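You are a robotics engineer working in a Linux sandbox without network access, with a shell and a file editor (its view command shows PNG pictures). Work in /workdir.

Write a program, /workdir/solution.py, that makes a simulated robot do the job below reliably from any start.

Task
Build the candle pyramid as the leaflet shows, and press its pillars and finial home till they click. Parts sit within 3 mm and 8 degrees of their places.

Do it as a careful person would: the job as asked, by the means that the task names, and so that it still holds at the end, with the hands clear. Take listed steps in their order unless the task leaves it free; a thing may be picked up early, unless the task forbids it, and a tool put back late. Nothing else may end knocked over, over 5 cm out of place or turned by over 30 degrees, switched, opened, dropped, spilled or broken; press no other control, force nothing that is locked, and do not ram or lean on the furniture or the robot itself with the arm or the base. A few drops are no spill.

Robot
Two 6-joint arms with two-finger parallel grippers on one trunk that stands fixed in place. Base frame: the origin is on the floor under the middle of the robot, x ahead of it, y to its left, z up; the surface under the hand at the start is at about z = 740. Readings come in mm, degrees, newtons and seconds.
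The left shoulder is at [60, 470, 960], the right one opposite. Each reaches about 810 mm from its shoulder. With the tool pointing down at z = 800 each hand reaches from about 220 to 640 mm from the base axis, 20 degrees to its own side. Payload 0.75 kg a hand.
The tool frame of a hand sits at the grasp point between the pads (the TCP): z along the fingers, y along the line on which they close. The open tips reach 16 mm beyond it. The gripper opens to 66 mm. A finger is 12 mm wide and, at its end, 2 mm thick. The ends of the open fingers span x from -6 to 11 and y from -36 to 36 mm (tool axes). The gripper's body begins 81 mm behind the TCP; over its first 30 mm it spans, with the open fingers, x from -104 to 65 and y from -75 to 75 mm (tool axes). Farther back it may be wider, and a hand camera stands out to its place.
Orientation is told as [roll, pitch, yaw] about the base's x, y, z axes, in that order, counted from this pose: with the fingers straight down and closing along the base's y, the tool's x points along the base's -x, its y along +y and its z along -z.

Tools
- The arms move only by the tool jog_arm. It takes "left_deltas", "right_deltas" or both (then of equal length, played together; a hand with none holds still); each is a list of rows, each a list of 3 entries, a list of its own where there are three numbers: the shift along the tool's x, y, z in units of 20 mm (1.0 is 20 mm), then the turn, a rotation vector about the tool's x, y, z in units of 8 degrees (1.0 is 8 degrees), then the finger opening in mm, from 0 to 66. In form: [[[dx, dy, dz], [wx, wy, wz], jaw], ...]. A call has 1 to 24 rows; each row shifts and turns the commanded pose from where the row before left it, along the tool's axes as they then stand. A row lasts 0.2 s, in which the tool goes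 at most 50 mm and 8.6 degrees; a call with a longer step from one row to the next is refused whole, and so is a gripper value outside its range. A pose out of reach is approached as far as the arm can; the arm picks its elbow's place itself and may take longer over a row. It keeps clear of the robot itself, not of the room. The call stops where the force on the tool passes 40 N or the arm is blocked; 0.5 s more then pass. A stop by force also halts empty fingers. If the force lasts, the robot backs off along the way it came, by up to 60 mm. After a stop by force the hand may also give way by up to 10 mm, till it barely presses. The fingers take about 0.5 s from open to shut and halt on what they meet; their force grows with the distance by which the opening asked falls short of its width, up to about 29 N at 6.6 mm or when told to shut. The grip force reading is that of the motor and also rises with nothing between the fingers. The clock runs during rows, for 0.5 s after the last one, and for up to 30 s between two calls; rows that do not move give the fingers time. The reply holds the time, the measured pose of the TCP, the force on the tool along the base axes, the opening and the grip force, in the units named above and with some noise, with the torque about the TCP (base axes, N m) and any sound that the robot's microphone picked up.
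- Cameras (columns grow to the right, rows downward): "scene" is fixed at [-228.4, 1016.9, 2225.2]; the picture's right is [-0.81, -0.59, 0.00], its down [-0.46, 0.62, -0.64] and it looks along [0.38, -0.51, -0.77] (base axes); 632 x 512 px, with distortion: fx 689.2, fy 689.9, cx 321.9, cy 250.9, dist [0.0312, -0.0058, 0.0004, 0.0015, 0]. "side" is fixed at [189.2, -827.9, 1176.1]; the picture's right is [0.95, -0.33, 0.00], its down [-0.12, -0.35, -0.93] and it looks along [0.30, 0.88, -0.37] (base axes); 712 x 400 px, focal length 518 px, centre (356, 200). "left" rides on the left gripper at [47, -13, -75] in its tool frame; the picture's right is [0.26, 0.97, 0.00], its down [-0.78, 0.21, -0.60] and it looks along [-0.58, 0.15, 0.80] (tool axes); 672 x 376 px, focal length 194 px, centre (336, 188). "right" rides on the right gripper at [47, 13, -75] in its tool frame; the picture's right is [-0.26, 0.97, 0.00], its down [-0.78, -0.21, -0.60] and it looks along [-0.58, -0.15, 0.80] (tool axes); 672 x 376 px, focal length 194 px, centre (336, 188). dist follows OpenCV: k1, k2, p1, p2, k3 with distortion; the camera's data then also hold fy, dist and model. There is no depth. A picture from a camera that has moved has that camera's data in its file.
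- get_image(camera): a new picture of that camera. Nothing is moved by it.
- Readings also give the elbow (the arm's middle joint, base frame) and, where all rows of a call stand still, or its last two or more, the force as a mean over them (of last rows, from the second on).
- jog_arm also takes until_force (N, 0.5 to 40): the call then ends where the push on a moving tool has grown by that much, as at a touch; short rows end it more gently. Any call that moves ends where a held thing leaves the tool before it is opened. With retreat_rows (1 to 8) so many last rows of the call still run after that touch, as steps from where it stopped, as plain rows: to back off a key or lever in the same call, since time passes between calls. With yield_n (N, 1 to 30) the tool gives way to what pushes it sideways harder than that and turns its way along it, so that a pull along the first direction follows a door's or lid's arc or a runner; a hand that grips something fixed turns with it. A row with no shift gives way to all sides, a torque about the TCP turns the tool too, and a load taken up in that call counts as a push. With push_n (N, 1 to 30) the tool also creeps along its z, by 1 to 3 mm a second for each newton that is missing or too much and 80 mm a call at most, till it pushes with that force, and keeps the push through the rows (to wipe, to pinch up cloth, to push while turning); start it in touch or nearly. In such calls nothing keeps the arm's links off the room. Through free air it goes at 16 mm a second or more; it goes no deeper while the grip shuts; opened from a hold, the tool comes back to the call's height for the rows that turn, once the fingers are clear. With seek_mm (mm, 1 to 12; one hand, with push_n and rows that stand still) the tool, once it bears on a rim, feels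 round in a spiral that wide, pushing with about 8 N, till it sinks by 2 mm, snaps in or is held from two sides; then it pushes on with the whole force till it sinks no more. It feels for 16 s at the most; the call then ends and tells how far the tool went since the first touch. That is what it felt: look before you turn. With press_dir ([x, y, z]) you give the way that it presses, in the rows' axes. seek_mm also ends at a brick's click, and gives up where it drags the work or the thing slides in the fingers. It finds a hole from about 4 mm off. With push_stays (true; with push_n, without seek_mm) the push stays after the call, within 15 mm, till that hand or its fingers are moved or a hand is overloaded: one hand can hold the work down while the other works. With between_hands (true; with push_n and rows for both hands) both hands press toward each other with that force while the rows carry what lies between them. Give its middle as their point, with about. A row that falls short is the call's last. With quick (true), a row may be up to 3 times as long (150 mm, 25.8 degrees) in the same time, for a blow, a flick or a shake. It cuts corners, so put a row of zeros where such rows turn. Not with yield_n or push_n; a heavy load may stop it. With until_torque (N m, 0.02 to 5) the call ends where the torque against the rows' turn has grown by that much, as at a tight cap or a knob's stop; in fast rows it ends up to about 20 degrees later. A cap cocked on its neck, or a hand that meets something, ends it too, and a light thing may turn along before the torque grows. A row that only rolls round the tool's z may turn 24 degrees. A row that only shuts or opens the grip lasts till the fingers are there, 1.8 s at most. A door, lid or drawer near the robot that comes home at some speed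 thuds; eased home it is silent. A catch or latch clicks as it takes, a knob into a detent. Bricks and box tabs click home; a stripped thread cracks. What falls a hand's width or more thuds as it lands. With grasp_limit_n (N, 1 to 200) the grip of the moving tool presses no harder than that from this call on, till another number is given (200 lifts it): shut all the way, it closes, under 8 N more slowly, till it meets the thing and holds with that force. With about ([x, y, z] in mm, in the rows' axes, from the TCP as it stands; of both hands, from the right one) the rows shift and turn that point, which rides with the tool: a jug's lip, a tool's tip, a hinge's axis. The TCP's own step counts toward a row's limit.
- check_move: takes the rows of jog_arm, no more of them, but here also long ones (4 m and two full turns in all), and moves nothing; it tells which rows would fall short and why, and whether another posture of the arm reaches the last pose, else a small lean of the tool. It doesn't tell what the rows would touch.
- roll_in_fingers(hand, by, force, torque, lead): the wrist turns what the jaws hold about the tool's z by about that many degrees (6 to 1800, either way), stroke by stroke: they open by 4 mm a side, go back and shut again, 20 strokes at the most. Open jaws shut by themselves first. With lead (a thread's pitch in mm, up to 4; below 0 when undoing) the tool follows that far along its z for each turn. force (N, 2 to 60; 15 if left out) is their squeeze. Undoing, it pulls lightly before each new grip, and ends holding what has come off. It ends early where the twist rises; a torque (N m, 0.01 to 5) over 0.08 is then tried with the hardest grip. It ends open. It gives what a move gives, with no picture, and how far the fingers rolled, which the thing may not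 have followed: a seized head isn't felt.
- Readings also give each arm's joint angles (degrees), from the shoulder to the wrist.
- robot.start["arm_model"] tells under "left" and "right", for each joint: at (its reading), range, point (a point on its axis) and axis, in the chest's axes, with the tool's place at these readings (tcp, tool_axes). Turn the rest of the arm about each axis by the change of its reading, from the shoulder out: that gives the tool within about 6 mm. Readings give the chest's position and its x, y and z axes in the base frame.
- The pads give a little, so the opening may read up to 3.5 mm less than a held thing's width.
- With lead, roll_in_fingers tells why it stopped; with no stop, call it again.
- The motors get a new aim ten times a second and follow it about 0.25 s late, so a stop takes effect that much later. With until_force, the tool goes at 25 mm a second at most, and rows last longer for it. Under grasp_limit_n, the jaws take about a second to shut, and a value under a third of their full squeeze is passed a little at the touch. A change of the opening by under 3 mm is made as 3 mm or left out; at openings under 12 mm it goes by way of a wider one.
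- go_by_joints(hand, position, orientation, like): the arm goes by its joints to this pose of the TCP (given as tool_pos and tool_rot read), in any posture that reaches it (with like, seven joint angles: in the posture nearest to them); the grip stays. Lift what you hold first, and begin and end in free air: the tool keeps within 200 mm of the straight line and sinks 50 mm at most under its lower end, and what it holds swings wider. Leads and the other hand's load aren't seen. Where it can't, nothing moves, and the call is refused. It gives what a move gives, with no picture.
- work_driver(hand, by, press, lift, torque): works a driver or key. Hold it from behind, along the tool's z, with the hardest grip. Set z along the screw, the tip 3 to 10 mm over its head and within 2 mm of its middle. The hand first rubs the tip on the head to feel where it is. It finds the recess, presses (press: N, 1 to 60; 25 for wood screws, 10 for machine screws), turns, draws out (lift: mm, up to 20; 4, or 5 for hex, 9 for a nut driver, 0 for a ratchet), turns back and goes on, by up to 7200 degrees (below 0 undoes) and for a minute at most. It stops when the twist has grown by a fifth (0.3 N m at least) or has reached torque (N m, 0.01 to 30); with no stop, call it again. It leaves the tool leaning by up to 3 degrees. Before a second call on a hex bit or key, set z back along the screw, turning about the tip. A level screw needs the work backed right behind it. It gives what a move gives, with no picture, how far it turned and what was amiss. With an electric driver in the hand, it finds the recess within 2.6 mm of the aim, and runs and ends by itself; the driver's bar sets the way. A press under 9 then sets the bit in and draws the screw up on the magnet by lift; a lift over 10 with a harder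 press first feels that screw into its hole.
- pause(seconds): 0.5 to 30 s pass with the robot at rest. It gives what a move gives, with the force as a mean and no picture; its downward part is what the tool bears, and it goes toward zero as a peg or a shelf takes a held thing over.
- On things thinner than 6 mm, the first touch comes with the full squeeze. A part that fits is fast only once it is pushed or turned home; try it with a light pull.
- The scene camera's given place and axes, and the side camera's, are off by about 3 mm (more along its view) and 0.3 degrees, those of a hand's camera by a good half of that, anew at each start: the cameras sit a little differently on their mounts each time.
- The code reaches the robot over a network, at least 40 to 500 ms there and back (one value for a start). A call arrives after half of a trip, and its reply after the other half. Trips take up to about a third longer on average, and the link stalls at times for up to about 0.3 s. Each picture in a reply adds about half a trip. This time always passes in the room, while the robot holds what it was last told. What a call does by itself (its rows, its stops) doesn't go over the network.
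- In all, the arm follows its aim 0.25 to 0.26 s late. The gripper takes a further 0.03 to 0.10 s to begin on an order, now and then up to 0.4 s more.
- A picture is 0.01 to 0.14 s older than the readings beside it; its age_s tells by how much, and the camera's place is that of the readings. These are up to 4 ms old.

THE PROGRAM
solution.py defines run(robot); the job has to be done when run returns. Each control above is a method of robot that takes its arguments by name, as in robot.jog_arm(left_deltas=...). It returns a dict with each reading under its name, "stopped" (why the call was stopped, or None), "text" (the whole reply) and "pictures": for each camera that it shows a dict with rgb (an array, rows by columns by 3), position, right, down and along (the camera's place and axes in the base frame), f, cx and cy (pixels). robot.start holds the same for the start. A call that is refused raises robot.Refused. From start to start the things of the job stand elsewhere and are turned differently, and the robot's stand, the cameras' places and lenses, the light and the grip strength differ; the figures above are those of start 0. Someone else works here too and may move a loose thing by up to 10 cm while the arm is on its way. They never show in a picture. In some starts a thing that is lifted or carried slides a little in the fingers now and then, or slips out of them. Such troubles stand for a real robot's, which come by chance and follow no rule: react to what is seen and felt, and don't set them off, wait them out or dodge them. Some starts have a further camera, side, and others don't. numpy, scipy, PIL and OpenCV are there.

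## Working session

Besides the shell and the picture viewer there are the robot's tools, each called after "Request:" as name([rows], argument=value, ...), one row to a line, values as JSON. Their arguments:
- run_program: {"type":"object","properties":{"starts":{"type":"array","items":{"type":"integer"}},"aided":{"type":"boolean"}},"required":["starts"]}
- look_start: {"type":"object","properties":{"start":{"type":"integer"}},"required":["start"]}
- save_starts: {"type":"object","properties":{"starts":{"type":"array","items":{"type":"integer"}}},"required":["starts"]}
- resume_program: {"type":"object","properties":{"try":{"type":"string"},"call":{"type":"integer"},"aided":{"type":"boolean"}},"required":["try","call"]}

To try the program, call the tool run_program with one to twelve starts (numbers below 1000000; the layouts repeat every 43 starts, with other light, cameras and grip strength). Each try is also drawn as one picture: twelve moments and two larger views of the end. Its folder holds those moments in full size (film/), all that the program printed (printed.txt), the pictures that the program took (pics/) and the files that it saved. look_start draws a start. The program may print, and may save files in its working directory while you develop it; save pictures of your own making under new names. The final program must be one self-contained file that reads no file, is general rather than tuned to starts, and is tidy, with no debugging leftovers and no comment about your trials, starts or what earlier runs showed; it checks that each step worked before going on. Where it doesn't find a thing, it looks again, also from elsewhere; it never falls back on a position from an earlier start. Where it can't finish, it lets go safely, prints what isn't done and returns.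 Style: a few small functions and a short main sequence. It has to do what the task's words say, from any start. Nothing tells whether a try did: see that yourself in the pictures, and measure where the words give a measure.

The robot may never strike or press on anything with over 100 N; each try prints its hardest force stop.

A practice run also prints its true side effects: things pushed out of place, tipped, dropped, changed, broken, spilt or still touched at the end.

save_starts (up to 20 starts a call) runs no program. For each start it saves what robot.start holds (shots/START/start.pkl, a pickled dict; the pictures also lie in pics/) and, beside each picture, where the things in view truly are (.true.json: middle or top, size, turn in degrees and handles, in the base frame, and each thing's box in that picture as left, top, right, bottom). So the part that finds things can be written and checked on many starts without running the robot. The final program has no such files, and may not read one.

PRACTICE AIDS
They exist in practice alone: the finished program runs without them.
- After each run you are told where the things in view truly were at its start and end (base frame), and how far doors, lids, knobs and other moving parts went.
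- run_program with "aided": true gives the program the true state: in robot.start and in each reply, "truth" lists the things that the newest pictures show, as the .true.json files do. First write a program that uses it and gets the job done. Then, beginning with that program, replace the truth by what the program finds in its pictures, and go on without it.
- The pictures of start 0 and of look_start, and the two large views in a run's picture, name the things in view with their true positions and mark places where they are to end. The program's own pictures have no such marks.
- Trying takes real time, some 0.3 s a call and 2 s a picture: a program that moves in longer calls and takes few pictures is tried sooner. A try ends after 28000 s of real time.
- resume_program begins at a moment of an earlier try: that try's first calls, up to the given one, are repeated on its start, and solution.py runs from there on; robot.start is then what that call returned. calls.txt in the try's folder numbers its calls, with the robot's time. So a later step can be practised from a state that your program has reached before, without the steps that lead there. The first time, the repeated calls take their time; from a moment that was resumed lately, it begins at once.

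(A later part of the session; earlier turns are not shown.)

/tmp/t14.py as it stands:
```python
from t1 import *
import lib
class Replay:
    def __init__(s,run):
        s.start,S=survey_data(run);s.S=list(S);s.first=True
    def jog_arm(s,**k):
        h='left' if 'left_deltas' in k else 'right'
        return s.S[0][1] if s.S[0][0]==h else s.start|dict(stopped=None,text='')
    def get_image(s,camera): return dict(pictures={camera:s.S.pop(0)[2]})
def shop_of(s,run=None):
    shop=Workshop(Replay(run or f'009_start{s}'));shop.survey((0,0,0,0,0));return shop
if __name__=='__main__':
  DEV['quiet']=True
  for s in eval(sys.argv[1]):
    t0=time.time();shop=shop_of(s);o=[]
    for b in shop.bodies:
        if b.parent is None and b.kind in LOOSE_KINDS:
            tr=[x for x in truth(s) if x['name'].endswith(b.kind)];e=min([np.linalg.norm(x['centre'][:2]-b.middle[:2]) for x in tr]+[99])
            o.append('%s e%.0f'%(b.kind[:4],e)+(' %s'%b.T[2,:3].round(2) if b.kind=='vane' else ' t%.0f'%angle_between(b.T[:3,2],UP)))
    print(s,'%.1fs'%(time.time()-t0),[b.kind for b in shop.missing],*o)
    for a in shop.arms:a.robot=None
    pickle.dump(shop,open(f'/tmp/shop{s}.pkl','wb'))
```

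```bash
cd /workdir; sed -n 420,700p src/p9_skills*; cat /tmp/mock.py /tmp/t19.py
```

```text
        vane, plan = min(plans, key=lambda option: option[1].cost)
        log("  rotor", angle, plan.cost)  #dev
        if plan.arm:
            close_in(shop, plan, vane)
            arm = plan.arm
            arm.set_opening(plan.grip.width + 4)
            arc = [hub.T @ turn("z", share * step) @ vane.local @ plan.grip.T for share in np.linspace(0, 1, 9)[1:]]
            arm.follow([arm.joints_for(T) for T in arc], 40, free=False)
            hub.local = hub.local @ turn("z", step)
            unsettle(shop)
            back_off(arm)
            shop.track(shop.look(arm), hub)
            return True
    return False


def take_to_pass(shop, vanes):
    """Pick up a loose vane that the other hand can then put in, or turn the rotor for that; returns whether there was a way."""
    plans = [(vane, plan_transfer(shop.arms, vane, [vane.T], shop.obstacles(vane), passing_grips())) for vane in vanes]
    vane, plan = min(plans, key=lambda option: option[1].cost)
    log("PASS", round(plan.cost, 2), plan.arm and (plan.arm.side, plan.grip.width, (plan.grip.T @ plan.grip.pads)[:3, 3], (vane.T @ plan.grip.T)[:3, 2], plan.grip.play))  #dev
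    if plan.cost > AWKWARD + 2:
        return False

    def onward():
        return plan_onward(shop.other(plan.arm), vane, seat_poses(shop, "vane"), shop.obstacles(vane)).cost
    if onward() < AWKWARD or not turn_rotor(shop, onward):
        pick(shop, plan, vane)
    return True


def take_vane(shop, vanes):
    """Pick up one of these vanes, or else make one handier to take; returns whether there was a way."""
    vane, plan = best_plan(shop, vanes)
    log("PLAN vane", plan.arm and plan.arm.side, round(plan.cost, 2), *([(plan.grip.T @ plan.grip.pads)[:3, 3], plan.grip.T[:3, 2], plan.arm.joints_for(vane.T @ plan.grip.T).round()] if plan.arm else []))  #dev
    loose = [vane for vane in vanes if not vane.parent]
    if plan.cost > AWKWARD:
        if loose and take_to_pass(shop, loose) or turn_rotor(shop, lambda: best_plan(shop, vanes)[1].cost):
            return True
    if plan.cost < AWKWARD + 3:
        pick(shop, plan, vane)
        return True
    return any(lay_handier(shop, vane) for vane in sorted(vanes, key=lambda vane: plan_aside(shop, vane, [vane.T]).cost))


def take_next(shop, parts):
    """Pick up one of these like parts, or else make one handier to take; returns whether there was a way."""
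    kind = parts[0].kind
    if kind == "vane":
        return take_vane(shop, parts)
    if kind == "finial" and parts[0].T[2, 2] < 0.9:
        stand_up(shop, parts[0])
        return True
    part, plan = best_plan(shop, parts)
    log("PLAN", kind, plan.arm and plan.arm.side, round(plan.cost, 2), *([(plan.grip.T @ plan.grip.pads)[:3, 3], plan.grip.T[:3, 2], plan.arm.joints_for(part.T @ plan.grip.T).round()] if plan.arm else []))  #dev
    if plan.cost > AWKWARD and any(lay_handier(shop, other, seat_poses(shop, kind)) for other in parts):
        return True
    if plan.arm:
        pick(shop, plan, part)
    return plan.arm is not None


def put_in(shop, arm):
    """Put the held part into a free seat, or else lay it down."""
    part, entry = arm.held, ENTRY[arm.held.kind]
    target, free = shop.one(SEATS[part.kind][0]), free_seats(shop, part.kind)
    if part.kind == "vane" and arm.grip.rough and arm.setbacks < SETBACKS:
        arm = hand_over(shop, arm, seat_poses(shop, part.kind))
    chosen = not arm.grip.rough and arm.setbacks < SETBACKS and carry(shop, arm, seat_poses(shop, part.kind), target)
    if not chosen:
        return lay_aside(shop, part)
    k, spin = free[chosen[0]], chosen[1]

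    def place():
        return seat_pose(shop, part.kind, k) @ spin
    if part.kind == "spindle":
        thread(shop, arm, shop.one("yoke"), place, entry, last=False)
    thread(shop, arm, target, place, 19.5 if part.kind == "spindle" else entry, last=True)
    proud = 1.5 * (part.kind in PRESS_GRIPS and not part.clicked)
    lean = 0.4 if part.kind in ("spindle", "yoke") else 1.5
    shop.settle(part, shop.one("yoke") if part.kind == "spindle" else target, place() @ shift(0, 0, proud),
                (0.4, 0.4, 1 + proud / 2, lean, lean, lean), place() @ shift(0, 0, entry))
    unsettle(shop)
    if not let_go(shop, arm, part):
        raise Trouble("it didn't stay in its place", part)
    if not sits(shop, part, k):
        raise Trouble("it doesn't sit right")
    part.seat = k


def fit_part(shop, parts):
    """Put one of these like parts into its place, unless it is there already."""
    if not any(arm.held for arm in shop.arms):
        for part, k in itertools.product(parts, free_seats(shop, parts[0].kind)):
            if shop.one("base") in part.lineage() and sits(shop, part, k):
                part.seat = k
                return
        if not take_next(shop, parts):
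            raise Trouble("no grip would do", parts[0])
    for arm in [arm for arm in shop.arms if arm.held]:
        put_in(shop, arm)


def press_home(shop, part):
    """Press a pillar or the finial down till it clicks."""
    plan = plan_transfer(shop.arms, part, [part.T], shop.obstacles(part), PRESS_GRIPS[part.kind])
    log("PRESS", part.kind, plan.arm and plan.arm.side, round(plan.cost, 2), *([plan.grip.T[:3, 2], plan.arm.joints_for(part.T @ plan.grip.T).round()] if plan.arm else []))  #dev
    if not plan.arm:
        raise Trouble("no grip would do")
    arm = plan.arm
    close_in(shop, plan, part)
    shop.belief.loosen(part, (0.4, 0.4, 2, 1, 1, 0))
    unsettle(shop)
    arm.set_opening(0 if part.kind == "pillar" else 5)
    log("  width", arm.width)  #dev
    if arm.width > EMPTY:
        arm.push_down(PRESS_FORCES, 9)
    back_off(arm)
    shop.track(shop.look(arm), part)
    sits(shop, part, part.seat)  #dev
    if not part.clicked:
        raise Trouble("it didn't click")


def base_spot(shop):
    """A place for the base that both arms reach well, and to which it can be slid clear of the other things."""
    xy = np.mgrid[330:600:6, -120:140:6].reshape(2, -1).T
    xy = xy[shop.on_table(xy, 102)]
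    ways = np.linspace(xy, shop.one("base").T[:2, 3], 8, endpoint=False)
    cost = sum((np.maximum(np.linalg.norm(xy - SHOULDERS[side][:2], axis=1) - easy, 0) / 50) ** 2
               for side, easy in (("left", 520), ("right", 560)))
    for body in shop.bodies:
        if body.kind != "base":
            gaps = cKDTree(apply(body.T, body.shape.skin(8)[0])[:, :2]).query(ways)[0] - 98
            cost += 10 * np.maximum(10 - gaps.min(0), 0) + (body.kind not in SUPPORTS) * np.maximum(60 - gaps[0], 0) / 20
    return xy[cost.argmin()]


def place_base(shop, base):
    """Slide the base, which is too heavy to lift at arm's length, to where both arms can build on it."""
    spot = base_spot(shop)
    if np.linalg.norm(base.T[:2, 3] - spot) > 20 or abs(bearing(base.T[:3, 0]) % 180 - 135) > 25:
        places = [shift(*spot, TABLE_Z) @ turn("z", yaw) for yaw in (-45, -37, -53)]
        plan = plan_transfer(shop.arms, base, places, shop.obstacles(base))
        grasp(shop, plan, base)
        arm, hold = plan.arm, inverse(base.T) @ plan.arm.tool.T
        end = min(equal_poses(base, places), key=lambda T: strain(arm.joints_for(T @ hold)))
        log("  slide", arm.side, step_between(base.T, end), arm.joints_for(end @ hold).round())  #dev
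        try:
            arm.slide(shift(0, 0, 4) @ end @ hold, 80, free=False)
        finally:
            shop.settle(base, None, laid_flat(arm.tool.T @ inverse(hold)), np.multiply(FLAT, (0.3, 0.3, 1, 1, 1, 2)))
        log("  slid", step_between(end @ hold, arm.tool.T), arm.force)  #dev
        if not let_go(shop, arm, base):
            raise Trouble("it didn't stay where it was put", base)
    base.seat = 0


def next_step(shop):
    """The first step of the leaflet that isn't done: its name, a function and what that works on."""
    base = shop.one("base")
    if len(shop.family(base)) == 1:
        if base.seat is None:
            return "the base", place_base, base
        for part in shop.all("vane") + shop.all("finial") if not holder(shop, shop.one("turntable")) else ():
            if holder(shop, part) or hemmed_in(shop, part):
                return "making room for the pyramid", lay_aside, part
    for kind in SEATS:
        if kind in DEV.get("skip", ()):  #dev
            continue  #dev
        loose = [part for part in shop.all(kind) if part.seat is None]
        for part in shop.all(kind):
            if kind in PRESS_GRIPS and part.seat is not None and not part.clicked:
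                return f"the click of {kind} {len(shop.all(kind)) - len(loose)}", press_home, part
        if loose:
            return f"{kind} {len(shop.all(kind)) - len(loose) + 1}", fit_part, loose
    return None


def recover(shop, suspect):
    """Get the hands clear after some trouble, and look for what may have got lost."""
    suspects = [suspect] if suspect and not holder(shop, suspect) else []
    for arm in sorted(shop.arms, key=lambda arm: arm.held is not None):
        with contextlib.suppress(Trouble):
            if arm.held and arm.empty:
                suspects.append(arm.held)
                shop.lose(arm.held)
                arm.held = None
            if arm.held:
                arm.setbacks += 1
                threaded = arm.held.kind == "spindle" and np.linalg.norm((arm.held.T - shop.one("base").T)[:2, 3]) < 20
                arm.slide(shift(0, 0, max(25, threaded * (YOKE_TOP + 12 - arm.held.T[2, 3]))) @ arm.tool.T, 80, free=False)
            elif arm.grip:
                back_off(arm)
    for body in suspects:
        shop.look_again(body)


def build(shop):
    """Work through the leaflet; returns the name of the step that couldn't be done, if any."""
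    tries = collections.Counter()
    while step := next_step(shop):
        name, action, subject = step
        tries[name] += 1
        dev_step(shop, name)  #dev
        if tries[name] > TRIES or not shop.find_missing():
            return name
        try:
            action(shop, subject)
        except Trouble as trouble:
            log("TROUBLE", name, trouble)  #dev
            recover(shop, trouble.suspect)
    return None


def inspect(shop):
    """Look at the pyramid from all round; returns the parts that aren't seen in their places."""
    parts = [body for body in shop.things if body.kind in SEATS and body.seat is not None]
    shares = collections.defaultdict(list)
    for view in shop.look_at(shop.one("base").T[:3, 3] + UP * 110, 210, shop.arms):
        for kind in ("turntable", "hub"):
            shop.track(view, shop.one(kind))
        for part, (count, share) in matches(view, shop.around(view.arm), parts).items():
            shares[part] += [share] if count >= SEEN else []
    log("INSPECT", [(part.kind, np.round(shares[part], 2)) for part in parts])  #dev
    return [part for part in parts if max(shares[part], default=1) < BORNE_OUT or not sits(shop, part, part.seat)]


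def mend(shop):
    """Put back small parts that have come out of place; returns what is still amiss, if anything."""
    amiss = inspect(shop)
    if amiss and all(part.kind in ("fir", "toadstool", "snowman", "candle", "vane") for part in amiss):
        for part in amiss:
            part.seat = None
            shop.look_again(part)
        if undone := build(shop):
            return undone
        amiss = inspect(shop)
    return ", ".join(f"the seat of a {part.kind}" for part in amiss)


def clear_hands(shop):
    """Lay down what is still held, and take the hands away."""
    for arm in shop.arms:
        with contextlib.suppress(Trouble):
            if arm.held:
                lay_aside(shop, arm.held)
        with contextlib.suppress(Trouble):
            if arm.grip:
                back_off(arm)
        with contextlib.suppress(Trouble):
            shop.go(arm, own_side(arm, *PARKED))


def find_things(shop):
    """Survey the table, if need be again from elsewhere; returns whether that worked."""
    for offset in ((0, 0, 0, 0, 0), (-20, 30, 30, 10, 5)):
        with contextlib.suppress(Trouble):
            shop.survey(offset)
            return shop.find_missing()
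    return False


def run(robot):
    shop = Workshop(robot)
    undone = build(shop) or mend(shop) if find_things(shop) else "finding all the parts"
    clear_hands(shop)
    print(f"Not done: {undone}, and what comes after." if undone else "The pyramid is built.")
from t14 import *
class Mock:
    """kinematic robot: follows its command exactly"""
    def __init__(s,shop):
        s.shop=shop;s.cmd={a.side:joint_frames(a.aim)[-1] for a in shop.arms};s.t=0;s.calls=0;s.pushing=False;s.head=0
    def jog_arm(s,**k):
        a=[a for a in s.shop.arms if a.side+'_deltas' in k][0];h=a.side
        q=a.q
        for d,w,o in k[h+'_deltas']:
            assert np.linalg.norm(d)<=2.5 and np.linalg.norm(w)*8<=8.6,(d,w)
            s.cmd[h]=s.cmd[h]@nudged(np.eye(4),np.r_[np.array(d)*20,np.array(w)*8]);s.t+=.2
            u=joint_solution(s.cmd[h]);mid,half=friction_band(u-friction_band(u)[0]);q=np.clip(q,u-mid-half,u-mid+half)
        s.t+=.8;s.calls+=1
        if s.pushing: q=a.q
        T=shift(*SHOULDERS[h])@joint_frames(q)[-1]
        return {h+'_tool_pos':T[:3,3],h+'_tool_rot':Rotation.from_matrix(T[:3,:3]*[-1,1,-1]).as_euler('xyz',degrees=True),h+'_width':o if o else a.grip.width-1,h+'_contact_force':[0,0,0],'stopped':None,'text':'heard: snap' if s.pushing else ''}
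    Refused=KeyboardInterrupt
class SC(dict):
    def get(s,k,d=None): return (100,.6)
class V: scores=SC();arm=None
def mockshop(s):
    shop=pickle.load(open(f'/tmp/shop{s}.pkl','rb'));M=Mock(shop)
    for a in shop.arms:
        a.robot=M;a.astray=False;a.work=None;a.slipped=False;a.setbacks=0;a.failures=[];a.palm=Body('palm',np.eye(4),a.tool);a.assume(a.joints_for(own_side(a,*SURVEY[-1])));a.trim*=0;a.aim=a.q+a.lead(a.q,0);M.cmd[a.side]=joint_frames(a.aim)[-1]
    def look(arm): M.t+=.7;return V()
    shop.look=look
    for b in shop.things+[f for a in shop.arms for f in a.fingers]: b.shape=SHAPES[b.kind]
    for b in shop.all('vane'): b.local=b.local@shift(1,0,-.9)
    return shop,M
_push=Arm.push_down
def pd(a,*x): a.robot.pushing=True;_push(a,*x);a.robot.pushing=False
Arm.push_down=pd
_lg=lib.let_go
def lg2(shop,arm,part):
    r=_lg(shop,arm,part)
    if part.parent is None and part.kind!='base': part.local=shift(0,0,3)@part.local
    return r
lib.G['let_go']=lg2
V.scores=SC();Workshop.turn_round=lambda *a:False
Workshop.follow_spin=lambda *a:None
Workshop.look_again=lambda *a:None
def scatter(shop,seed,n):
    """new random poses for the finial, hub and n loose vanes"""
    rng=np.random.default_rng(seed);board=shop.one('left board');V_=shop.all('vane')
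    for v,st in zip(V_,VANE_STANDS): shop.settle(v,board,board.T@st,(1,.5,.3,2,2,2))
    loose=[V_[i] for i in rng.choice(6,n,replace=False)]+[shop.one('finial')]
    for b in loose: shop.lose(b)
    for b in loose:
        ob=Obstacles([x for x in shop.bodies if x.kind!='left board'])
        while 1:
            P=[T for T in resting_poses(b.kind) if T[2,2]<.9];xy=apply(board.T,[rng.uniform(-215,90),rng.uniform(-130,150),0])[:2]
            T=shift(*xy,floor_heights(shop.bodies,xy[None])[0])@P[rng.integers(len(P))]
            if ob.distance(b.shape,T)>3 and shop.on_table(xy[None],25)[0] and Obstacles([board]).distance(b.shape,shift(0,0,1)@T)>0: break
        shop.settle(b,None,T,(1,1,1,2,2,2))
if __name__=='__main__':
    keep=sys.argv[2].split(',')
    def lg(*a):
        if a[0].strip() in keep: print('%.1f'%(time.time()-t0),*a)
    lib.G['log']=lg
    for s in eval(sys.argv[1]):
        shop,M=mockshop(s%100)
        if s>=100: scatter(shop,s,s//100%5)
        t0=time.time();r=build(shop);print('==',s,r,'cpu %.0f sim %.0f calls %d'%(time.time()-t0,M.t,M.calls),shop.one('base').T[:2,3],flush=True)
from mock import *
keep=sys.argv[2].split(',')
def lg(*a):
    if a[0].strip() in keep: print('%.1f'%(time.time()-t0),*a)
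lib.G["log"]=lg;lib.G["TRIES"]=4
for s in eval(sys.argv[1]):
    shop,M=mockshop(s%100)
    if s>=100: scatter(shop,s,s//100%5)
    t0=time.time();r=build(shop);print('==',s,r,'cpu %.0f sim %.0f calls %d'%(time.time()-t0,M.t,M.calls),shop.one('base').T[:2,3],flush=True)
```

```bash
cd /workdir; cat src/p8_shop*
```

```text
# ---------------------------------------------------------------- the workshop

LOOSE_KINDS = ["base", "turntable", "hub"] + ["vane"] * 6 + ["fir", "toadstool", "snowman", "finial"]
ON_STANDS = {
    "right board": [("candle", shift(*at)) for at in CANDLE_STANDS] + [("pillar", shift(*at)) for at in PILLAR_STANDS]
    + [("spindle", shift(*SPINDLE_STAND))],
    "left board": [("yoke", shift(0, 0, 8))],
}
SURVEY = [(370, 155, 945, -15, -10), (330, 165, 945, -30, 0), (500, 240, 945, -100, -35),
          (550, 430, 950, -105, -20), (385, 570, 945, -90, 25), (315, 550, 945, -65, 50)]
PARKED = (300, 500, 990, -20, 10)
LEAFLET_FOOT = 5.0
FLAT = (10, 10, 0.05, 0.02, 0.02, 3)
ROUGHLY = (2.5, 2.5, 1, 3, 3, 3)
NUDGE = (5, 5, 2, 8, 8, 8)
SLIP = (4, 0.4, 6, 3, 12, 3)
SEEN, BORNE_OUT, WELL_BORNE_OUT = 18, 0.27, 0.42


def own_side(arm, x, y, z, heading, tilt):
    """The tool pose that is given for the left arm, mirrored for the right one."""
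    sign = 1 if arm.side == "left" else -1
    return tool_pose(x, sign * y, z, sign * heading, tilt)


def laid_flat(T):
    return shift(*T[:2, 3], TABLE_Z) @ turn("z", bearing(T[:3, 0]))


def pooled(scores, bodies):
    """How many edge points of these bodies a view should show, and the share that it bears out."""
    counts, shares = np.array([scores.get(body, (0, 0.0)) for body in bodies]).T
    return counts.sum(), counts @ shares / max(counts.sum(), 1)


@contextlib.contextmanager
def turned_by(body, angle):
    before = body.local
    body.local = before @ turn("z", angle)
    try:
        yield
    finally:
        body.local = before


class Workshop:
    """The two arms, and what is known of the things on the table."""

    def __init__(self, robot):
        self.belief = Belief()
        self.arms = [Arm(robot, side, self.belief) for side in ("right", "left")]
        self.things, self.missing, self.outline = [], [], None

    @property
    def bodies(self):
        """The things whose places are known."""
        return [body for body in self.things if not any(link in self.missing for link in body.lineage())]

    def all(self, kind):
        return [body for body in self.things if body.kind == kind]

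    def one(self, kind):
        return self.all(kind)[0]

    def other(self, arm):
        return self.arms[1 - self.arms.index(arm)]

    def around(self, arm):
        """All that an arm's camera may see."""
        return self.bodies + arm.fingers + self.other(arm).fingers + [self.other(arm).palm]

    def obstacles(self, *without):
        """All known things but these, and what sits on them."""
        return Obstacles([body for body in self.bodies if not any(link in without for link in body.lineage())])

    def in_the_way(self, arm):
        """All that a hand and its load have to keep clear of."""
        return Obstacles([body for body in self.around(arm) if body.parent is not arm.tool])

    def settle(self, body, parent, T, sigma, frame=None):
        """Take a thing to be at this pose, on this parent."""
        self.belief.attach(body, parent, T, sigma, frame)
        if body in self.missing:
            self.missing.remove(body)
        if body not in self.things:
            self.things.append(body)
        return body

    def lose(self, body):
        body.local, body.parent, body.seat, body.clicked = body.T, None, None, False
        if body not in self.missing:
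            self.missing.append(body)

    def travel(self, arm, T, opening=None):
        """Move a hand to a pose round the known things, after the other one has got out of the way."""
        other = self.other(arm)
        if abs(other.tool.T[1, 3]) < 420 and not other.held:
            self.go(other, own_side(other, *PARKED))
        if opening is not None:
            arm.opening = opening
        self.go(arm, T)

    def go(self, arm, T):
        goal = arm.joints_for(T)
        path = Way(arm, goal, self.in_the_way(arm)).path()
        if path is None:
            raise Trouble("no free way")
        arm.follow(path)

    def fit(self, view, wanted):
        """Correct the belief by a view of these bodies; returns how well it shows each of them."""
        bodies = self.around(view.arm)
        refine(self.belief, view, view.arm.camera, bodies, wanted)
        return matches(view, bodies, wanted)

    def look(self, arm):
        """Take a picture and correct the belief by the things that are where they were thought to be."""
        view = arm.view(arm.picture(), arm.q)
        wanted = [body for body in self.bodies if body.kind != "leaflet"
                  and np.linalg.norm(body.middle - view.T[:3, 3]) < 300 + body.shape.radius] + arm.fingers
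        saved = self.belief.save()
        view.scores = self.fit(view, wanted)
        doubted = [body for body, (count, share) in view.scores.items() if count >= SEEN and share < BORNE_OUT]
        if doubted:
            self.belief.restore(saved)
            self.fit(view, [body for body in wanted if body not in doubted])
            view.scores = matches(view, self.around(arm), wanted)
        dev_look(self, arm, view, doubted)  #dev
        return view

    def family(self, body):
        """A body and all that it carries."""
        return [other for other in self.bodies if body in other.lineage()] or [body]

    def confirm(self, view, body, sigma, frame=None):
        """Whether a view doesn't speak against a body, if need be after letting it have moved within these spreads."""
        count, share = pooled(view.scores, self.family(body))
        if count < SEEN or share > WELL_BORNE_OUT:
            return True
        return self.try_moved(view, body, np.eye(4), sigma, frame) or share > BORNE_OUT

    def try_moved(self, view, body, change, sigma, frame=None):
        """Take a body to have moved by about this change, if the view then fits clearly better."""
        family = self.family(body)
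        saved, before = self.belief.save(), pooled(view.scores, family)[1]
        body.local = body.local @ change
        self.belief.loosen(body, sigma, frame)
        scores = self.fit(view, family)
        count, share = pooled(scores, family)
        log("moved?", body.kind, count, round(before, 2), "->", round(share, 2), "YES" * int(share > max(before + 0.04, 0.31) + 4 / (count + 1)), step_between(saved[1][self.belief.nodes.index(body)]["local"], body.local))  #dev
        if share > max(before + 0.04, 0.31) + 4 / (count + 1):
            view.scores.update(scores)
            return True
        self.belief.restore(saved)
        view.T = view.arm.camera.T
        return False

    def follow_spin(self, view, body):
        """Find out whether a round body has spun; by whole steps of its pattern only if what it carries is missed."""
        family, period = self.family(body), PERIODS[body.kind]

        def scores(yaw):
            with turned_by(body, yaw):
                return matches(view, self.around(view.arm), family, 2.0).values()

        def shown(yaw):
            return sum(count * (share - 0.3) for count, share in scores(yaw))
        count, share = pooled(view.scores, family)
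        if count >= SEEN and share < 0.55:
            yaw = max(range(-period // 2, period // 2, 5), key=shown)
            if len(family) > 1 and any(count > 3 * SEEN and share < 0.25 for count, share in scores(yaw)):
                yaw = max(range(yaw, yaw + 360, period), key=shown)
            if yaw:
                self.try_moved(view, body, turn("z", yaw), (0.3, 0.3, 0.1, 0.5, 0.5, 3))

    def track(self, view, body):
        """Whether a view bears out a body, after allowing for it and what carries it to have shifted or turned."""
        for arm in self.arms:
            if arm.held is body:
                return self.confirm(view, body, SLIP if arm is view.arm else np.maximum(SLIP, 4), arm.tool.T @ arm.grip.pads)
        root = body.lineage()[-1]
        steady = root.kind not in SUPPORTS or self.confirm(view, root, np.multiply(FLAT, 0.7))
        for link in body.lineage():
            if link.kind in ("turntable", "hub") or self.family(link) == self.all("base"):
                self.follow_spin(view, link)
        if body.kind in SUPPORTS or pooled(view.scores, self.family(body))[0] < SEEN:
            return steady
        return self.confirm(view, body, np.multiply(NUDGE, 0.5 if body.parent else 1), shift(*body.middle))

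    def turn_round(self, view, body):
        """Whether a view shows a loose thing to lie the other way round; if so, it is taken to lie that way."""
        if body.parent or body.kind not in TWINS:
            return False
        others, views = [other for other in self.bodies if other is not body], self.placed([view])
        same, score = best_fit(body.kind, [body.T], views, others)
        found, score = better_twin(same, score, views, others, 0.25)
        if found is same or score < GOOD_FIT:
            return False
        self.settle(body, None, found.T, ROUGHLY, shift(*found.middle))
        return True

    def look_at(self, point, distance, arms=None):
        """Views of a point from several sides, each as soon as it is taken."""
        for arm in arms or [min(self.arms, key=lambda arm: np.linalg.norm(arm.stand.T[:3, 3] - point))]:
            for swing, tilt in ((-45, 5), (0, -15), (45, 5)):
                T = tool_pose(0, 0, 0, bearing(point - arm.stand.T[:3, 3]) + swing, tilt)
                stops = [shift(*point - T[:3, :3] @ [-0.7 * way, 0, 0.7 * way] + UP * rise) @ T
                         for way, rise in ((distance, 0), (distance, 50), (1.5 * distance, 0), (distance, 110))]
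                obstacles = self.obstacles(arm.held)
                stop = next((T for T in stops if strain(arm.joints_for(T)) < 3 and hand_clearance(arm, T, obstacles) > 20), None)
                if stop is not None:
                    with contextlib.suppress(Trouble):
                        self.travel(arm, stop, None if arm.held else 66)
                        yield self.look(arm)

    def look_across(self, arm, point):
        """The other hand's view of a point near a hand, from across that hand's line of sight; None if there is none."""
        other, obstacles = self.other(arm), self.in_the_way(self.other(arm))
        sight, stops, costs = bearing(point - arm.camera.T[:3, 3]), [], []
        for heading, slope, distance, swing, tilt in itertools.product(
                range(0, 360, 15), (25, 35, 45), (170, 210, 260), (-40, -20, 0, 20, 40), (0, 20, 40)):
            eye = point - distance * tool_pose(0, 0, 0, heading, 90 - slope)[:3, 2]
            stops.append(tool_pose(*eye, heading + swing, tilt) @ shift(*-other.camera.local[:3, 3]))
            costs.append(distance / 60 + abs(swing) / 40 + 5 * math.cos(math.radians(heading - sight)) ** 2)

        def hindrance(k):
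            line = np.linspace(point, apply(stops[k], other.camera.local[:3, 3]), 60)[7:]
            free = all(body.shape.gaps(apply(inverse(body.T), line), 3).min() > 2
                       for body in self.around(other) if body not in [arm.held] + other.fingers)
            free &= hand_shape(66).gaps(apply(inverse(stops[k]), line[np.linalg.norm(line - line[-1], axis=1) > 30])).min() > 6
            return 0.0 if free and hand_clearance(other, stops[k] @ shift(-15, 0, 15), obstacles) > 20 \
                and hand_clearance(other, stops[k], obstacles) > 20 else np.inf
        cost, k = cheapest(costs + strain(other.joints_for(np.array(stops))), hindrance, 1)
        log("  across", round(cost, 1), k is not None and (round(bearing(point - apply(stops[k], other.camera.local[:3, 3])) - sight), stops[k][:3, 3].round()))  #dev
        if cost > 9:
            return None
        if np.linalg.norm(other.tool.T[:3, 3] - stops[k][:3, 3]) > 10:
            other.opening = 66
            self.go(other, stops[k])
        return self.look(other)

    def look_again(self, body):
        """Look from several sides where a thing last was; if it is gone, search the table round there."""
        x, y = np.clip(body.middle[:2], (280, -520), (620, 520))
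        root, views = body.lineage()[-1], []
        for view in self.look_at(np.array([x, y, TABLE_Z if body in self.missing else body.middle[2]]), 200):
            views.append(view)
            if view.scores.get(body, (0,))[0] >= SEEN and self.track(view, body):
                return
        if views:
            self.lose(body if any(pooled(view.scores, self.family(root))[1] > 0.2 for view in views) else root)
            self.search(views, (x - 200, x + 200, y - 200, y + 200))

    def find_missing(self):
        """Search all over the table for the missing things; returns whether none is left missing."""
        for distance in (200, 140):
            if self.missing:
                spots = [(x, y, TABLE_Z) for y in (-400, -150, 150, 400) for x in (350, 560)]
                self.search([view for spot in spots for view in self.look_at(np.array(spot), distance)])
        return not self.missing

    def survey(self, offset):
        """Look over the table with both hands, calibrate the arms and find the things."""
        self.things = [Body(kind, np.eye(4)) for kind in LOOSE_KINDS]
        self.missing = list(self.things)
        right, left = self.arms
        left.follow([left.joints_for(own_side(left, 330, 260, 1000, -30, 0))])
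        views = []
        for arm in self.arms:
            shots = []
            for stop in SURVEY:
                arm.follow([arm.joints_for(own_side(arm, *np.add(stop, offset)))])
                shots.append((arm.picture(), arm.q))
            arm.gain = table_gain([picture for picture, _ in shots])
            views += [arm.view(*shot) for shot in shots]
        for arm in self.arms:
            self.find_board(arm, [view for view in views if view.arm is arm])
        self.outline = Sweep(self.placed(views), self.bodies, (100, 900, -900, 900), 1).table_outline()
        self.search([view for view in views if view.arm is left], (200, 800, -300, 340), ["base"])
        for view in views[::-1]:
            own = self.one(view.arm.side + " board")
            self.refit(view, [body for body in self.bodies if own not in body.lineage()])
        self.find_leaflet(self.placed(views))
        self.find_standing_vanes(views)
        self.search(views)

    def refit(self, view, wanted):
        """Correct the belief by an earlier view."""
        now = view.arm.q
        view.arm.assume(view.q)
        scores = self.fit(view, wanted)
        view.arm.assume(now)
        return scores

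    @staticmethod
    def placed(views):
        return [view.arm.place(view) for view in views]

    def find_board(self, arm, views):
        """Find the board on an arm's side, and calibrate the arm on it."""
        kind = arm.side + " board"
        area = (200, 780, 0, 640) if arm.side == "left" else (200, 780, -660, 0)
        board = Body(kind, np.eye(4))
        for body in [board] + [Body(part, at, board) for part, at in ON_STANDS[kind]]:
            self.settle(body, body.parent, body.T, (0.4, 0.4, 0.1, 0.7, 0.7, 0.5))
        saved = self.belief.save()
        for T in Sweep(views, [], area, 3).guesses(kind, 4):
            self.belief.restore(saved)
            self.settle(board, None, T, np.multiply(FLAT, (2, 2, 1, 1, 1, 1.7)))
            scores = [pooled(self.refit(view, self.family(board) + arm.fingers), self.family(board)) for view in views]
            log(kind, [round(share, 2) for _, share in scores])  #dev
            if np.median([share for _, share in scores]) > 0.33:
                return
        self.belief.restore(saved)
        raise Trouble(f"the {kind} isn't in sight")

    def find_leaflet(self, views):
        guess = Sweep(views, self.bodies, (520, 920, -350, 400)).guesses("leaflet", 1)[0]
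        guesses = [shift(x, 0, LEAFLET_FOOT) @ laid_flat(guess) @ turn("z", share * bearing(guess[:3, 0]))
                   for x in (0, -15, -30) for share in (0, -1)]
        self.things.append(best_fit("leaflet", guesses, views, self.bodies)[0])

    def find_standing_vanes(self, views):
        board = self.one("left board")
        for vane, stand in zip(self.all("vane"), VANE_STANDS):
            found, score = best_fit("vane", [board.T @ stand], views, self.bodies)
            log("stand", round(score, 2), step_between(np.eye(4), inverse(board.T @ stand) @ found.T))  #dev
            if score > GOOD_FIT and np.abs(step_between(board.T @ stand, found.T)).max() < 8:
                self.settle(vane, board, board.T @ stand, (1, 0.5, 1.2, 2, 2, 2))

    def on_table(self, xy, margin):
        """Whether places lie on the table, in front of the leaflet."""
        free = depth_inside(self.outline, xy) > margin
        for leaflet in self.all("leaflet"):
            x, y = np.moveaxis((xy - leaflet.T[:2, 3]) @ leaflet.T[:2, :2], -1, 0)
            free &= (x < -margin) | (np.abs(y) > 215 + margin)
        return free

    def search(self, views, area=SEARCH_AREA, kinds=None):
        """Look for the missing things in these views."""
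        sweep = Sweep(self.placed(views), self.bodies, area)
        for body in [body for body in self.missing if kinds is None or body.kind in kinds]:
            sweep.allowed = self.on_table(sweep.xy, 80 if body.kind == "base" else 0)
            found = sweep.locate(body.kind, views, self.bodies)
            log("found", body.kind, found and found.middle.round(), found and found.T[2, :3].round(2))  #dev
            if found and body.kind in SUPPORTS:
                flipped = found.T[:3, 0] @ body.T[:3, 0] < 0
                self.settle(body, None, laid_flat(found.T) @ turn("z", 180 * flipped), FLAT)
            elif found:
                self.settle(body, None, found.T, ROUGHLY, shift(*found.middle))
```

```bash
cd /workdir; cat src/p5_arm* src/p3z*; cat dev17.py devsol.py
```

```text
# ---------------------------------------------------------------- arms

SHOULDERS = {"left": (60, 470, 960), "right": (60, -470, 960)}
JOINT_LOW = np.array([-120, -95, 20, -168, 16, -168])
JOINT_HIGH = np.array([120, 68, 168, 168, 120, 168])
JOINT_SLACK = np.array([5, 1.5, 6, 8, 8, 8])
JOINT_AXES = (2, 1, 1, 0, 1, 0)
UPPER_ARM, FOREARM, HAND = (60, 0, 300), 300, 199.7
STIFFNESS = np.array([43, 265, 227, 78, 37, 10.4])
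ARM_MODEL_ERROR = (0.25, 0.25, 0.25, 0.07, 0.07, 0.07)
EMPTY = 1.5


class Trouble(Exception):
    """A step that didn't work out, with the thing that may be elsewhere than it was thought to be."""

    def __init__(self, text, suspect=None):
        super().__init__(text)
        self.suspect = suspect


def joint_frames(q):
    """The frames of the six joints and of the tool, seen from the shoulder."""
    links = (turn("z", q[0]), turn("y", q[1]), shift(*UPPER_ARM) @ turn("y", q[2] - 90),
             shift(FOREARM) @ turn("x", q[3]), turn("y", q[4]), turn("x", q[5]), shift(HAND) @ turn("y", 90))
    return list(itertools.accumulate(links, np.matmul))


def joint_jacobian(q):
    """The tool's step (mm and degrees) per degree of each joint."""
    *frames, tool = joint_frames(q)
    axes = np.array([F[:3, k] for F, k in zip(frames, JOINT_AXES)])
    levers = tool[:3, 3] - np.array(frames)[:, :3, 3]
    return np.c_[np.radians(np.cross(axes, levers)), axes].T


def joint_solution(T):
    """Joints for tool poses seen from the shoulder, with the wrist bent down (out of reach: a straight arm)."""
    x, y, z = np.moveaxis(T[..., :3, 3] - HAND * T[..., :3, 2], -1, 0)
    upper, offset = math.hypot(*UPPER_ARM), math.atan2(UPPER_ARM[0], UPPER_ARM[2])
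    waist, reach = np.arctan2(y, x), np.sqrt(x * x + y * y + z * z)
    lift = np.arccos(np.clip((upper ** 2 + reach ** 2 - FOREARM ** 2) / (2 * upper * reach), -1, 1))
    elbow = np.arccos(np.clip((reach ** 2 - upper ** 2 - FOREARM ** 2) / (2 * upper * FOREARM), -1, 1)) + offset
    shoulder = np.arctan2(np.hypot(x, y), z) - lift - offset
    slope = shoulder + elbow
    along = np.stack([np.cos(waist) * np.sin(slope), np.sin(waist) * np.sin(slope), np.cos(slope)], -1)
    across = np.stack([-np.sin(waist), np.cos(waist), 0 * waist], -1)
    M = np.stack([along, across, np.cross(along, across)], -2) @ T[..., :3, :3]
    wrist = [np.arctan2(M[..., 1, 2], -M[..., 2, 2]), np.arccos(np.clip(M[..., 0, 2], -1, 1)),
             np.arctan2(M[..., 0, 1], -M[..., 0, 0])]
    return np.degrees(np.stack([waist, shoulder, elbow, *wrist], -1))


def friction_band(q):
    """Middle and half width of the band by which the motors' aim leads the joints (degrees)."""
    _, _, elbow, wrist, pitch, _, tool = joint_frames(q)
    levers = np.array([elbow[:3, 3], wrist[:3, 3] - elbow[:3, 3], 80 * tool[:3, 2]])
    loads = np.cross(UP, levers) / 100
    shoulder_load, elbow_load = np.array([[1, 0.8, 0.3], [0, 0.8, 0.3]]) @ loads @ elbow[:3, 1]
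    middle = [0, -0.27 * shoulder_load, -0.15 * elbow_load, -0.6 * loads[2] @ wrist[:3, 0], 0, 0]
    return np.array(middle), np.array([0.11, 0.19 * max(shoulder_load, 1.5), 0.41, 0.08, 0.17, 0.04])


def rows_between(poses, opening):
    """The rows of jog_arm that lead through these tool poses."""
    steps = [step_between(np.eye(4), inverse(A) @ B) for A, B in zip(poses, poses[1:])]
    return [[(s[:3] / 20).tolist(), (s[3:] / 8).tolist(), float(opening)] for s in steps]


class Linkage(Node):
    """The six joints, whose unknowns are the offsets of their readings."""

    def __init__(self, parent):
        super().__init__(np.eye(4), parent)
        self.q, self.offsets = np.zeros(6), np.zeros(6)

    def spread(self):
        return self.parent.spread() @ joint_jacobian(self.q + self.offsets)

    def correct(self, step):
        self.offsets = self.offsets + step
        self.local = joint_frames(self.q + self.offsets)[-1]


class Arm:
    """An arm with its gripper and camera. Joint values are readings; poses are estimates of the true ones."""

    def __init__(self, robot, side, belief):
        self.robot, self.side, self.belief = robot, side, belief
        self.stand = belief.reset(Node(shift(*SHOULDERS[side])), (5, 5, 5, 0.4, 0.4, 0.4))
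        self.linkage = belief.reset(Linkage(self.stand), (0.7, 0.5, 0.5, 3, 3, 3))
        self.tool = belief.reset(Node(np.eye(4), self.linkage), ARM_MODEL_ERROR)
        self.mounts = [inverse(self.read_pose(robot.start)) @ camera_pose(robot.start["pictures"][side])]
        self.camera = belief.reset(Node(self.mounts[0], self.tool), (1.3, 1.3, 1.3, 0.2, 0.2, 0.2))
        self.fingers = [Body(kind, np.eye(4), self.tool) for kind in ("finger", "other finger")]
        self.palm = Body("palm", np.eye(4), self.tool)
        self.read(robot.start)
        self.opening, self.gain, self.trim = 66.0, 1.0, np.zeros((2, 6))
        self.work = self.held = self.grip = None
        self.slipped, self.setbacks, self.failures = False, 0, []
        self.aim, self.astray = self.q + friction_band(self.q)[0], False

    @property
    def q(self):
        return self.linkage.q

    @property
    def empty(self):
        """Whether the shut fingers hold nothing. Their width doesn't tell that for a thin blade."""
        return self.width < EMPTY and (self.slipped or self.grip.width > 2 * EMPTY)

    def read_pose(self, reply):
        spin = Rotation.from_euler("xyz", reply[self.side + "_tool_rot"], degrees=True).as_matrix()
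        return pose(reply[self.side + "_tool_pos"], spin * [-1, 1, -1])

    def read(self, reply):
        self.width, self.force = reply[self.side + "_width"], np.array(reply[self.side + "_contact_force"])
        for finger, sign in zip(self.fingers, (1, -1)):
            finger.local = shift(0, sign * self.width / 2)
        self.reading = self.read_pose(reply)
        self.take_pose(self.reading)

    def take_pose(self, T):
        self.assume(joint_solution(inverse(shift(*SHOULDERS[self.side])) @ T))

    def assume(self, q):
        self.belief.fade(self.tool, math.exp(-(np.linalg.norm(q - self.q) + 1) / 25), ARM_MODEL_ERROR)
        self.linkage.q = q
        self.linkage.correct(np.zeros(6))

    def pose_at(self, q):
        return self.stand.T @ joint_frames(q + self.linkage.offsets)[-1] @ self.tool.local

    def joints_for(self, T):
        return joint_solution(inverse(self.stand.T) @ T @ inverse(self.tool.local)) - self.linkage.offsets

    def lead(self, q, heading):
        """By how much the aim has to lead joints that move in these directions (-1 to 1)."""
        middle, half = friction_band(q)
        return middle + self.trim[0] + heading * (half + self.trim[1])

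    def follow(self, path, speed=230.0, free=True):
        """Go through joint waypoints at about this speed (mm/s). Moves in free air improve the friction model."""
        if (np.minimum(path[-1] - JOINT_LOW, JOINT_HIGH - path[-1]) < -JOINT_SLACK).any():
            raise Trouble("out of reach")
        aims, points = [self.aim], [self.q, *path]
            heading = np.clip((b - a) / 0.05, -1, 1)
            aims += [a + self.lead(a, heading), b + self.lead(b, heading)]
        self.jog(paced(aims, speed))
        error = points[-1] - self.q
        dev_follow(self, error, heading, free)  #dev
        if free and (self.astray or np.abs(error).max() > 1.5):
            self.aim, self.astray = self.aim - 0.7 * error, False
        elif free:
            self.trim += np.clip(error, -0.4, 0.4) * [0.2 + 0 * heading, 0.06 * heading]

    def slide(self, T, speed=120.0, free=True):
        """Move the tool along a straight line."""
        step = step_between(self.tool.T, T)
        shares = np.linspace(0, 1, 2 + int(np.linalg.norm(step / (15, 15, 15, 6, 6, 6))))[1:]
        self.follow([self.joints_for(nudged(self.tool.T, share * step)) for share in shares], speed, free)

    def push_down(self, forces, give):
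        """Push straight down at the fingertips, ever harder, till there is a click or the tool sinks by too much."""
        start, drift = self.tool.T, np.zeros(6)
        for force in forces:
            sunk = start[2, 3] - self.tool.T[2, 3]
            if self.work.clicked or sunk > give:
                break
            q = self.joints_for(shift(0, 0, -sunk) @ start)
            drift += 0.6 * (q - self.q)
            levers = np.degrees(lever(12 * start[:3, 2]) @ joint_jacobian(q + self.linkage.offsets))[2] / 1000
            bend = np.degrees(-force * levers / STIFFNESS)
            aims = paced([self.aim, q + drift + bend + self.lead(q, np.tanh(3 * bend))], 70)
            self.jog(aims + aims[-1:] * 2)
            log("  push", force, "bend", bend, "force", self.force, "moved", step_between(start, self.tool.T), "dq", self.q - q, self.width)  #dev
        self.follow([self.q], 90, free=False)

    def jog(self, aims):
        """Send the motors through these aims, one row each."""
        for k in range(0, len(aims), 24):
            poses = [joint_frames(q)[-1] for q in [self.aim, *aims[k:k + 24]]]
            try:
                reply = self.robot.jog_arm(**{self.side + "_deltas": rows_between(poses, self.opening)})
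            except self.robot.Refused as refusal:
                raise Trouble(str(refusal)) from refusal
            self.aim = aims[k:k + 24][-1]
            if self.work and re.search("heard:.*(snap|click)", reply["text"]):
                self.work.clicked = True
            self.read(reply)
            if reply["stopped"] or "out of reach" in reply["text"]:
                middle, half = friction_band(self.q)
                self.aim, self.astray = self.q + np.clip(0, middle - half, middle + half), True
                self.slipped |= "left the tool" in reply["text"]
                raise Trouble(reply["stopped"] or "out of reach")

    def set_opening(self, opening):
        self.opening = opening
        self.jog([self.aim] * 2)

    def picture(self):
        picture = self.robot.get_image(camera=self.side)["pictures"][self.side]
        self.mounts.append(inverse(self.reading) @ camera_pose(picture))
        mount = nudged(self.mounts[0], np.mean([step_between(self.mounts[0], M) for M in self.mounts], 0))
        self.take_pose(camera_pose(picture) @ inverse(mount))
        return picture

    def view(self, picture, q):
        """The view of a picture that was taken at these joints."""
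        view = View(picture, self.gain)
        view.arm, view.q = self, q
        return self.place(view)

    def place(self, view):
        """Give a view the pose that is now believed for it, with the fingers and what they hold."""
        now = self.tool.T
        then = self.pose_at(view.q) @ inverse(now)
        view.T = then @ self.camera.T
        view.hand = [Body(body.kind, then @ body.T) for body in self.fingers + [self.held] if body]
        return view


def paced(points, speed, swing=7.8):
    """Joint values, one per row, along straight joint paths through the points, with a soft start and end."""
    dense = np.vstack([points[0]] + [np.linspace(a, b, 2 + int(np.abs(b - a).max() / 6))[1:]
                                     for a, b in zip(points, points[1:])])
    poses = [joint_frames(q)[-1] for q in dense]
    steps = np.array([step_between(A, B) for A, B in zip(poses, poses[1:])])
    effort = np.max([np.linalg.norm(steps[:, :3], axis=1) / (0.2 * speed), np.linalg.norm(steps[:, 3:], axis=1) / swing,
                     np.abs(np.diff(dense, axis=0)).max(1) / 12], 0)
    ends = np.r_[0, np.cumsum(effort + 1e-6)]
    count = math.ceil(ends[-1] + 1)
    shares = np.r_[0.5, np.ones(count - 2), 0.5]
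    at = np.cumsum(shares) / shares.sum() * ends[-1]
    return list(np.array([np.interp(at, ends, column) for column in dense.T]).T)


# ---------------------------------------------------------------- estimated poses

class Node:
    """A pose that is kept relative to a parent node (None: the base frame)."""

    def __init__(self, local, parent=None):
        self.local, self.parent, self.slot = local, parent, None

    @property
    def T(self):
        return self.parent.T @ self.local if self.parent else self.local

    def lineage(self):
        return [self] + (self.parent.lineage() if self.parent else [])

    def spread(self):
        """The step in base axes that each of the node's six unknowns causes."""
        return np.kron(np.eye(2), self.T[:3, :3])

    def correct(self, step):
        self.local = self.local @ nudged(np.eye(4), step)


class Body(Node):
    """A thing with a shape."""

    def __init__(self, kind, local, parent=None):
        super().__init__(local, parent)
        self.kind, self.shape = kind, SHAPES[kind]
        self.seat, self.clicked = None, False

    @property
    def middle(self):
        return apply(self.T, self.shape.middle)


def lever(offset):
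    """Turns a step about one point into the same step about a point at this offset."""
    M = np.eye(6)
    M[:3, 3:] = np.radians(np.cross(offset, np.eye(3)))
    return M


class Belief:
    """The joint uncertainty of all estimated poses: the covariance of a Kalman filter."""

    def __init__(self):
        self.nodes, self.P = [], np.zeros((0, 0))

    def reset(self, node, sigma, frame=None):
        """Forget what is known of a node's pose on its parent, but for these spreads."""
        if node not in self.nodes:
            node.slot = slice(len(self.P), len(self.P) + 6)
            self.nodes.append(node)
            self.P = np.pad(self.P, (0, 6))
        self.P[node.slot] = self.P[:, node.slot] = 0
        self.loosen(node, sigma, frame)
        return node

    def loosen(self, node, sigma, frame=None):
        """Add uncertainty (mm and degrees) along and about the axes of a frame, by default the node's own."""
        A = np.eye(6)
        if frame is not None:
            relative = inverse(node.T) @ frame
            A = lever(-relative[:3, 3]) @ np.kron(np.eye(2), relative[:3, :3])
        self.P[node.slot, node.slot] += A * np.square(sigma) @ A.T

    def attach(self, body, parent, T, sigma, frame=None):
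        body.parent, body.local = parent, inverse(parent.T) @ T if parent else T
        return self.reset(body, sigma, frame)

    def fade(self, node, kept, sigma):
        """Let a node's pose drift back toward its parent's, keeping this share of the difference."""
        node.local = nudged(np.eye(4), kept * step_between(np.eye(4), node.local))
        self.P[node.slot] *= kept
        self.P[:, node.slot] *= kept
        self.loosen(node, np.multiply(sigma, math.sqrt(1 - kept ** 2)))

    def sensitivity(self, node, point):
        """The node's step about a point per unit of each unknown."""
        G = np.zeros((6, len(self.P)))
        for link in node.lineage():
            if link.slot:
                G[:, link.slot] = lever(point - link.T[:3, 3]) @ link.spread()
        return G

    def correct(self, step):
        for node in self.nodes:
            node.correct(step[node.slot])

    def measure(self, row, miss, sigma):
        """Correct the belief by one measured value, which changes with the unknowns as this row tells."""
        gain = self.P @ row / (row @ self.P @ row + sigma ** 2)
        self.P -= np.outer(gain, row @ self.P)
        self.correct(gain * miss)

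    def save(self):
        return self.P.copy(), [vars(node).copy() for node in self.nodes]

    def restore(self, saved):
        self.P = saved[0].copy()
        for node, fields in zip(self.nodes, saved[1]):
            vars(node).update(fields)


import sys; sys.path.insert(0,'/workdir')
import lib
from lib import *
from rec import Rec
import traceback,time
_step=lib.dev_step
def step(shop,name):
    _step(shop,name)
    if time.time()-DEV['R'].t0>DEV['limit']: raise TimeoutError
lib.G['dev_step']=step
def bench(shop):
    hub=shop.one('hub');shop.one('base').seat=0
    xy=np.mgrid[320:520:10,-160:200:10].reshape(2,-1).T
    P=np.vstack([apply(b.T,b.shape.skin(8)[0]) for b in shop.bodies if b is not hub]);room=cKDTree(P[P[:,2]>BOARD_Z+1,:2]).query(xy)[0]
    F=[floor_heights(shop.bodies,xy+w) for w in 30*(np.array(list(np.ndindex(3,3)))-1)]
    room[(np.ptp(F,axis=0)>0)|~shop.on_table(xy,45)]=0
    k=(np.minimum(room,115)-np.linalg.norm(xy-(360,-40),axis=1)/8).argmax();log('HUB TO',xy[k],room[k])
    try:
        places=[shift(*xy[k],F[4][k])]
        pick(shop,plan_aside(shop,hub,places),hub);set_down(shop,hub,places)
    except Trouble as t: log('TROUBLE hub',t);recover(shop,t.suspect)
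    def nxt(shop):
        V=shop.all('vane');done=sum(v.seat is not None for v in V)
        loose=[v for v in V if v.seat is None and (not v.parent or holder(shop,v))]
        if done>=4: return None
        if loose: return f'vane {done+1}',fit_part,loose
        f=shop.one('finial')
        if f.seat is None: return 'finial 1',fit_part,[f]
        if not f.clicked: return 'click',press_home,f
    lib.G['next_step']=nxt;lib.G['TRIES']=6;lib.G['turn_rotor']=lambda *a:False
    log('END',lib.build(shop))
def run(robot):
    R=DEV['R']=Rec(robot);start=int(os.getcwd().split('start')[-1])
    DEV['skip']=[];DEV['limit']=33*60
    DEV['passing']=TAB_GRIPS if start in (11,12,18) else BLADE_GRIPS
    try:
        shop=Workshop(R);find_things(shop)
        if start>100:
            DEV['skip']=['fir','toadstool','snowman','candle']
            lib.build(shop)
        else: bench(shop)
    except Exception: R.pr(traceback.format_exc())
    print('ok',R.t)
import sys; sys.path.insert(0,'/workdir')
import lib
from lib import *
from rec import Rec
import traceback,time
_press=lib.press_home
def press(shop,part):
    part.presses=getattr(part,'presses',0)+1
    try: _press(shop,part)
    finally:
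        if part.presses>=3: part.clicked=True
lib.G['press_home']=press
_build=lib.build
def build(shop):
    while (r:=_build(shop)) and r.split()[0] in ('fir','toadstool','snowman','candle','vane') and r.split()[0] not in DEV['skip']:
        log('GIVING UP',r);DEV['skip'].append(r.split()[0]);lib.clear_hands(shop)
        for b in list(shop.missing): shop.missing.remove(b);shop.things.remove(b)
    return r
lib.G['build']=build
_step=lib.dev_step
def step(shop,name):
    _step(shop,name)
    if time.time()-DEV['R'].t0>DEV['limit']: raise TimeoutError
lib.G['dev_step']=step
def run(robot):
    R=DEV['R']=Rec(robot);start=int(os.getcwd().split('start')[-1])
    DEV['skip']=[];DEV['limit']=125*60
    try: lib.run(R)
    except Exception: R.pr(traceback.format_exc())
    print('ok',R.t)
```

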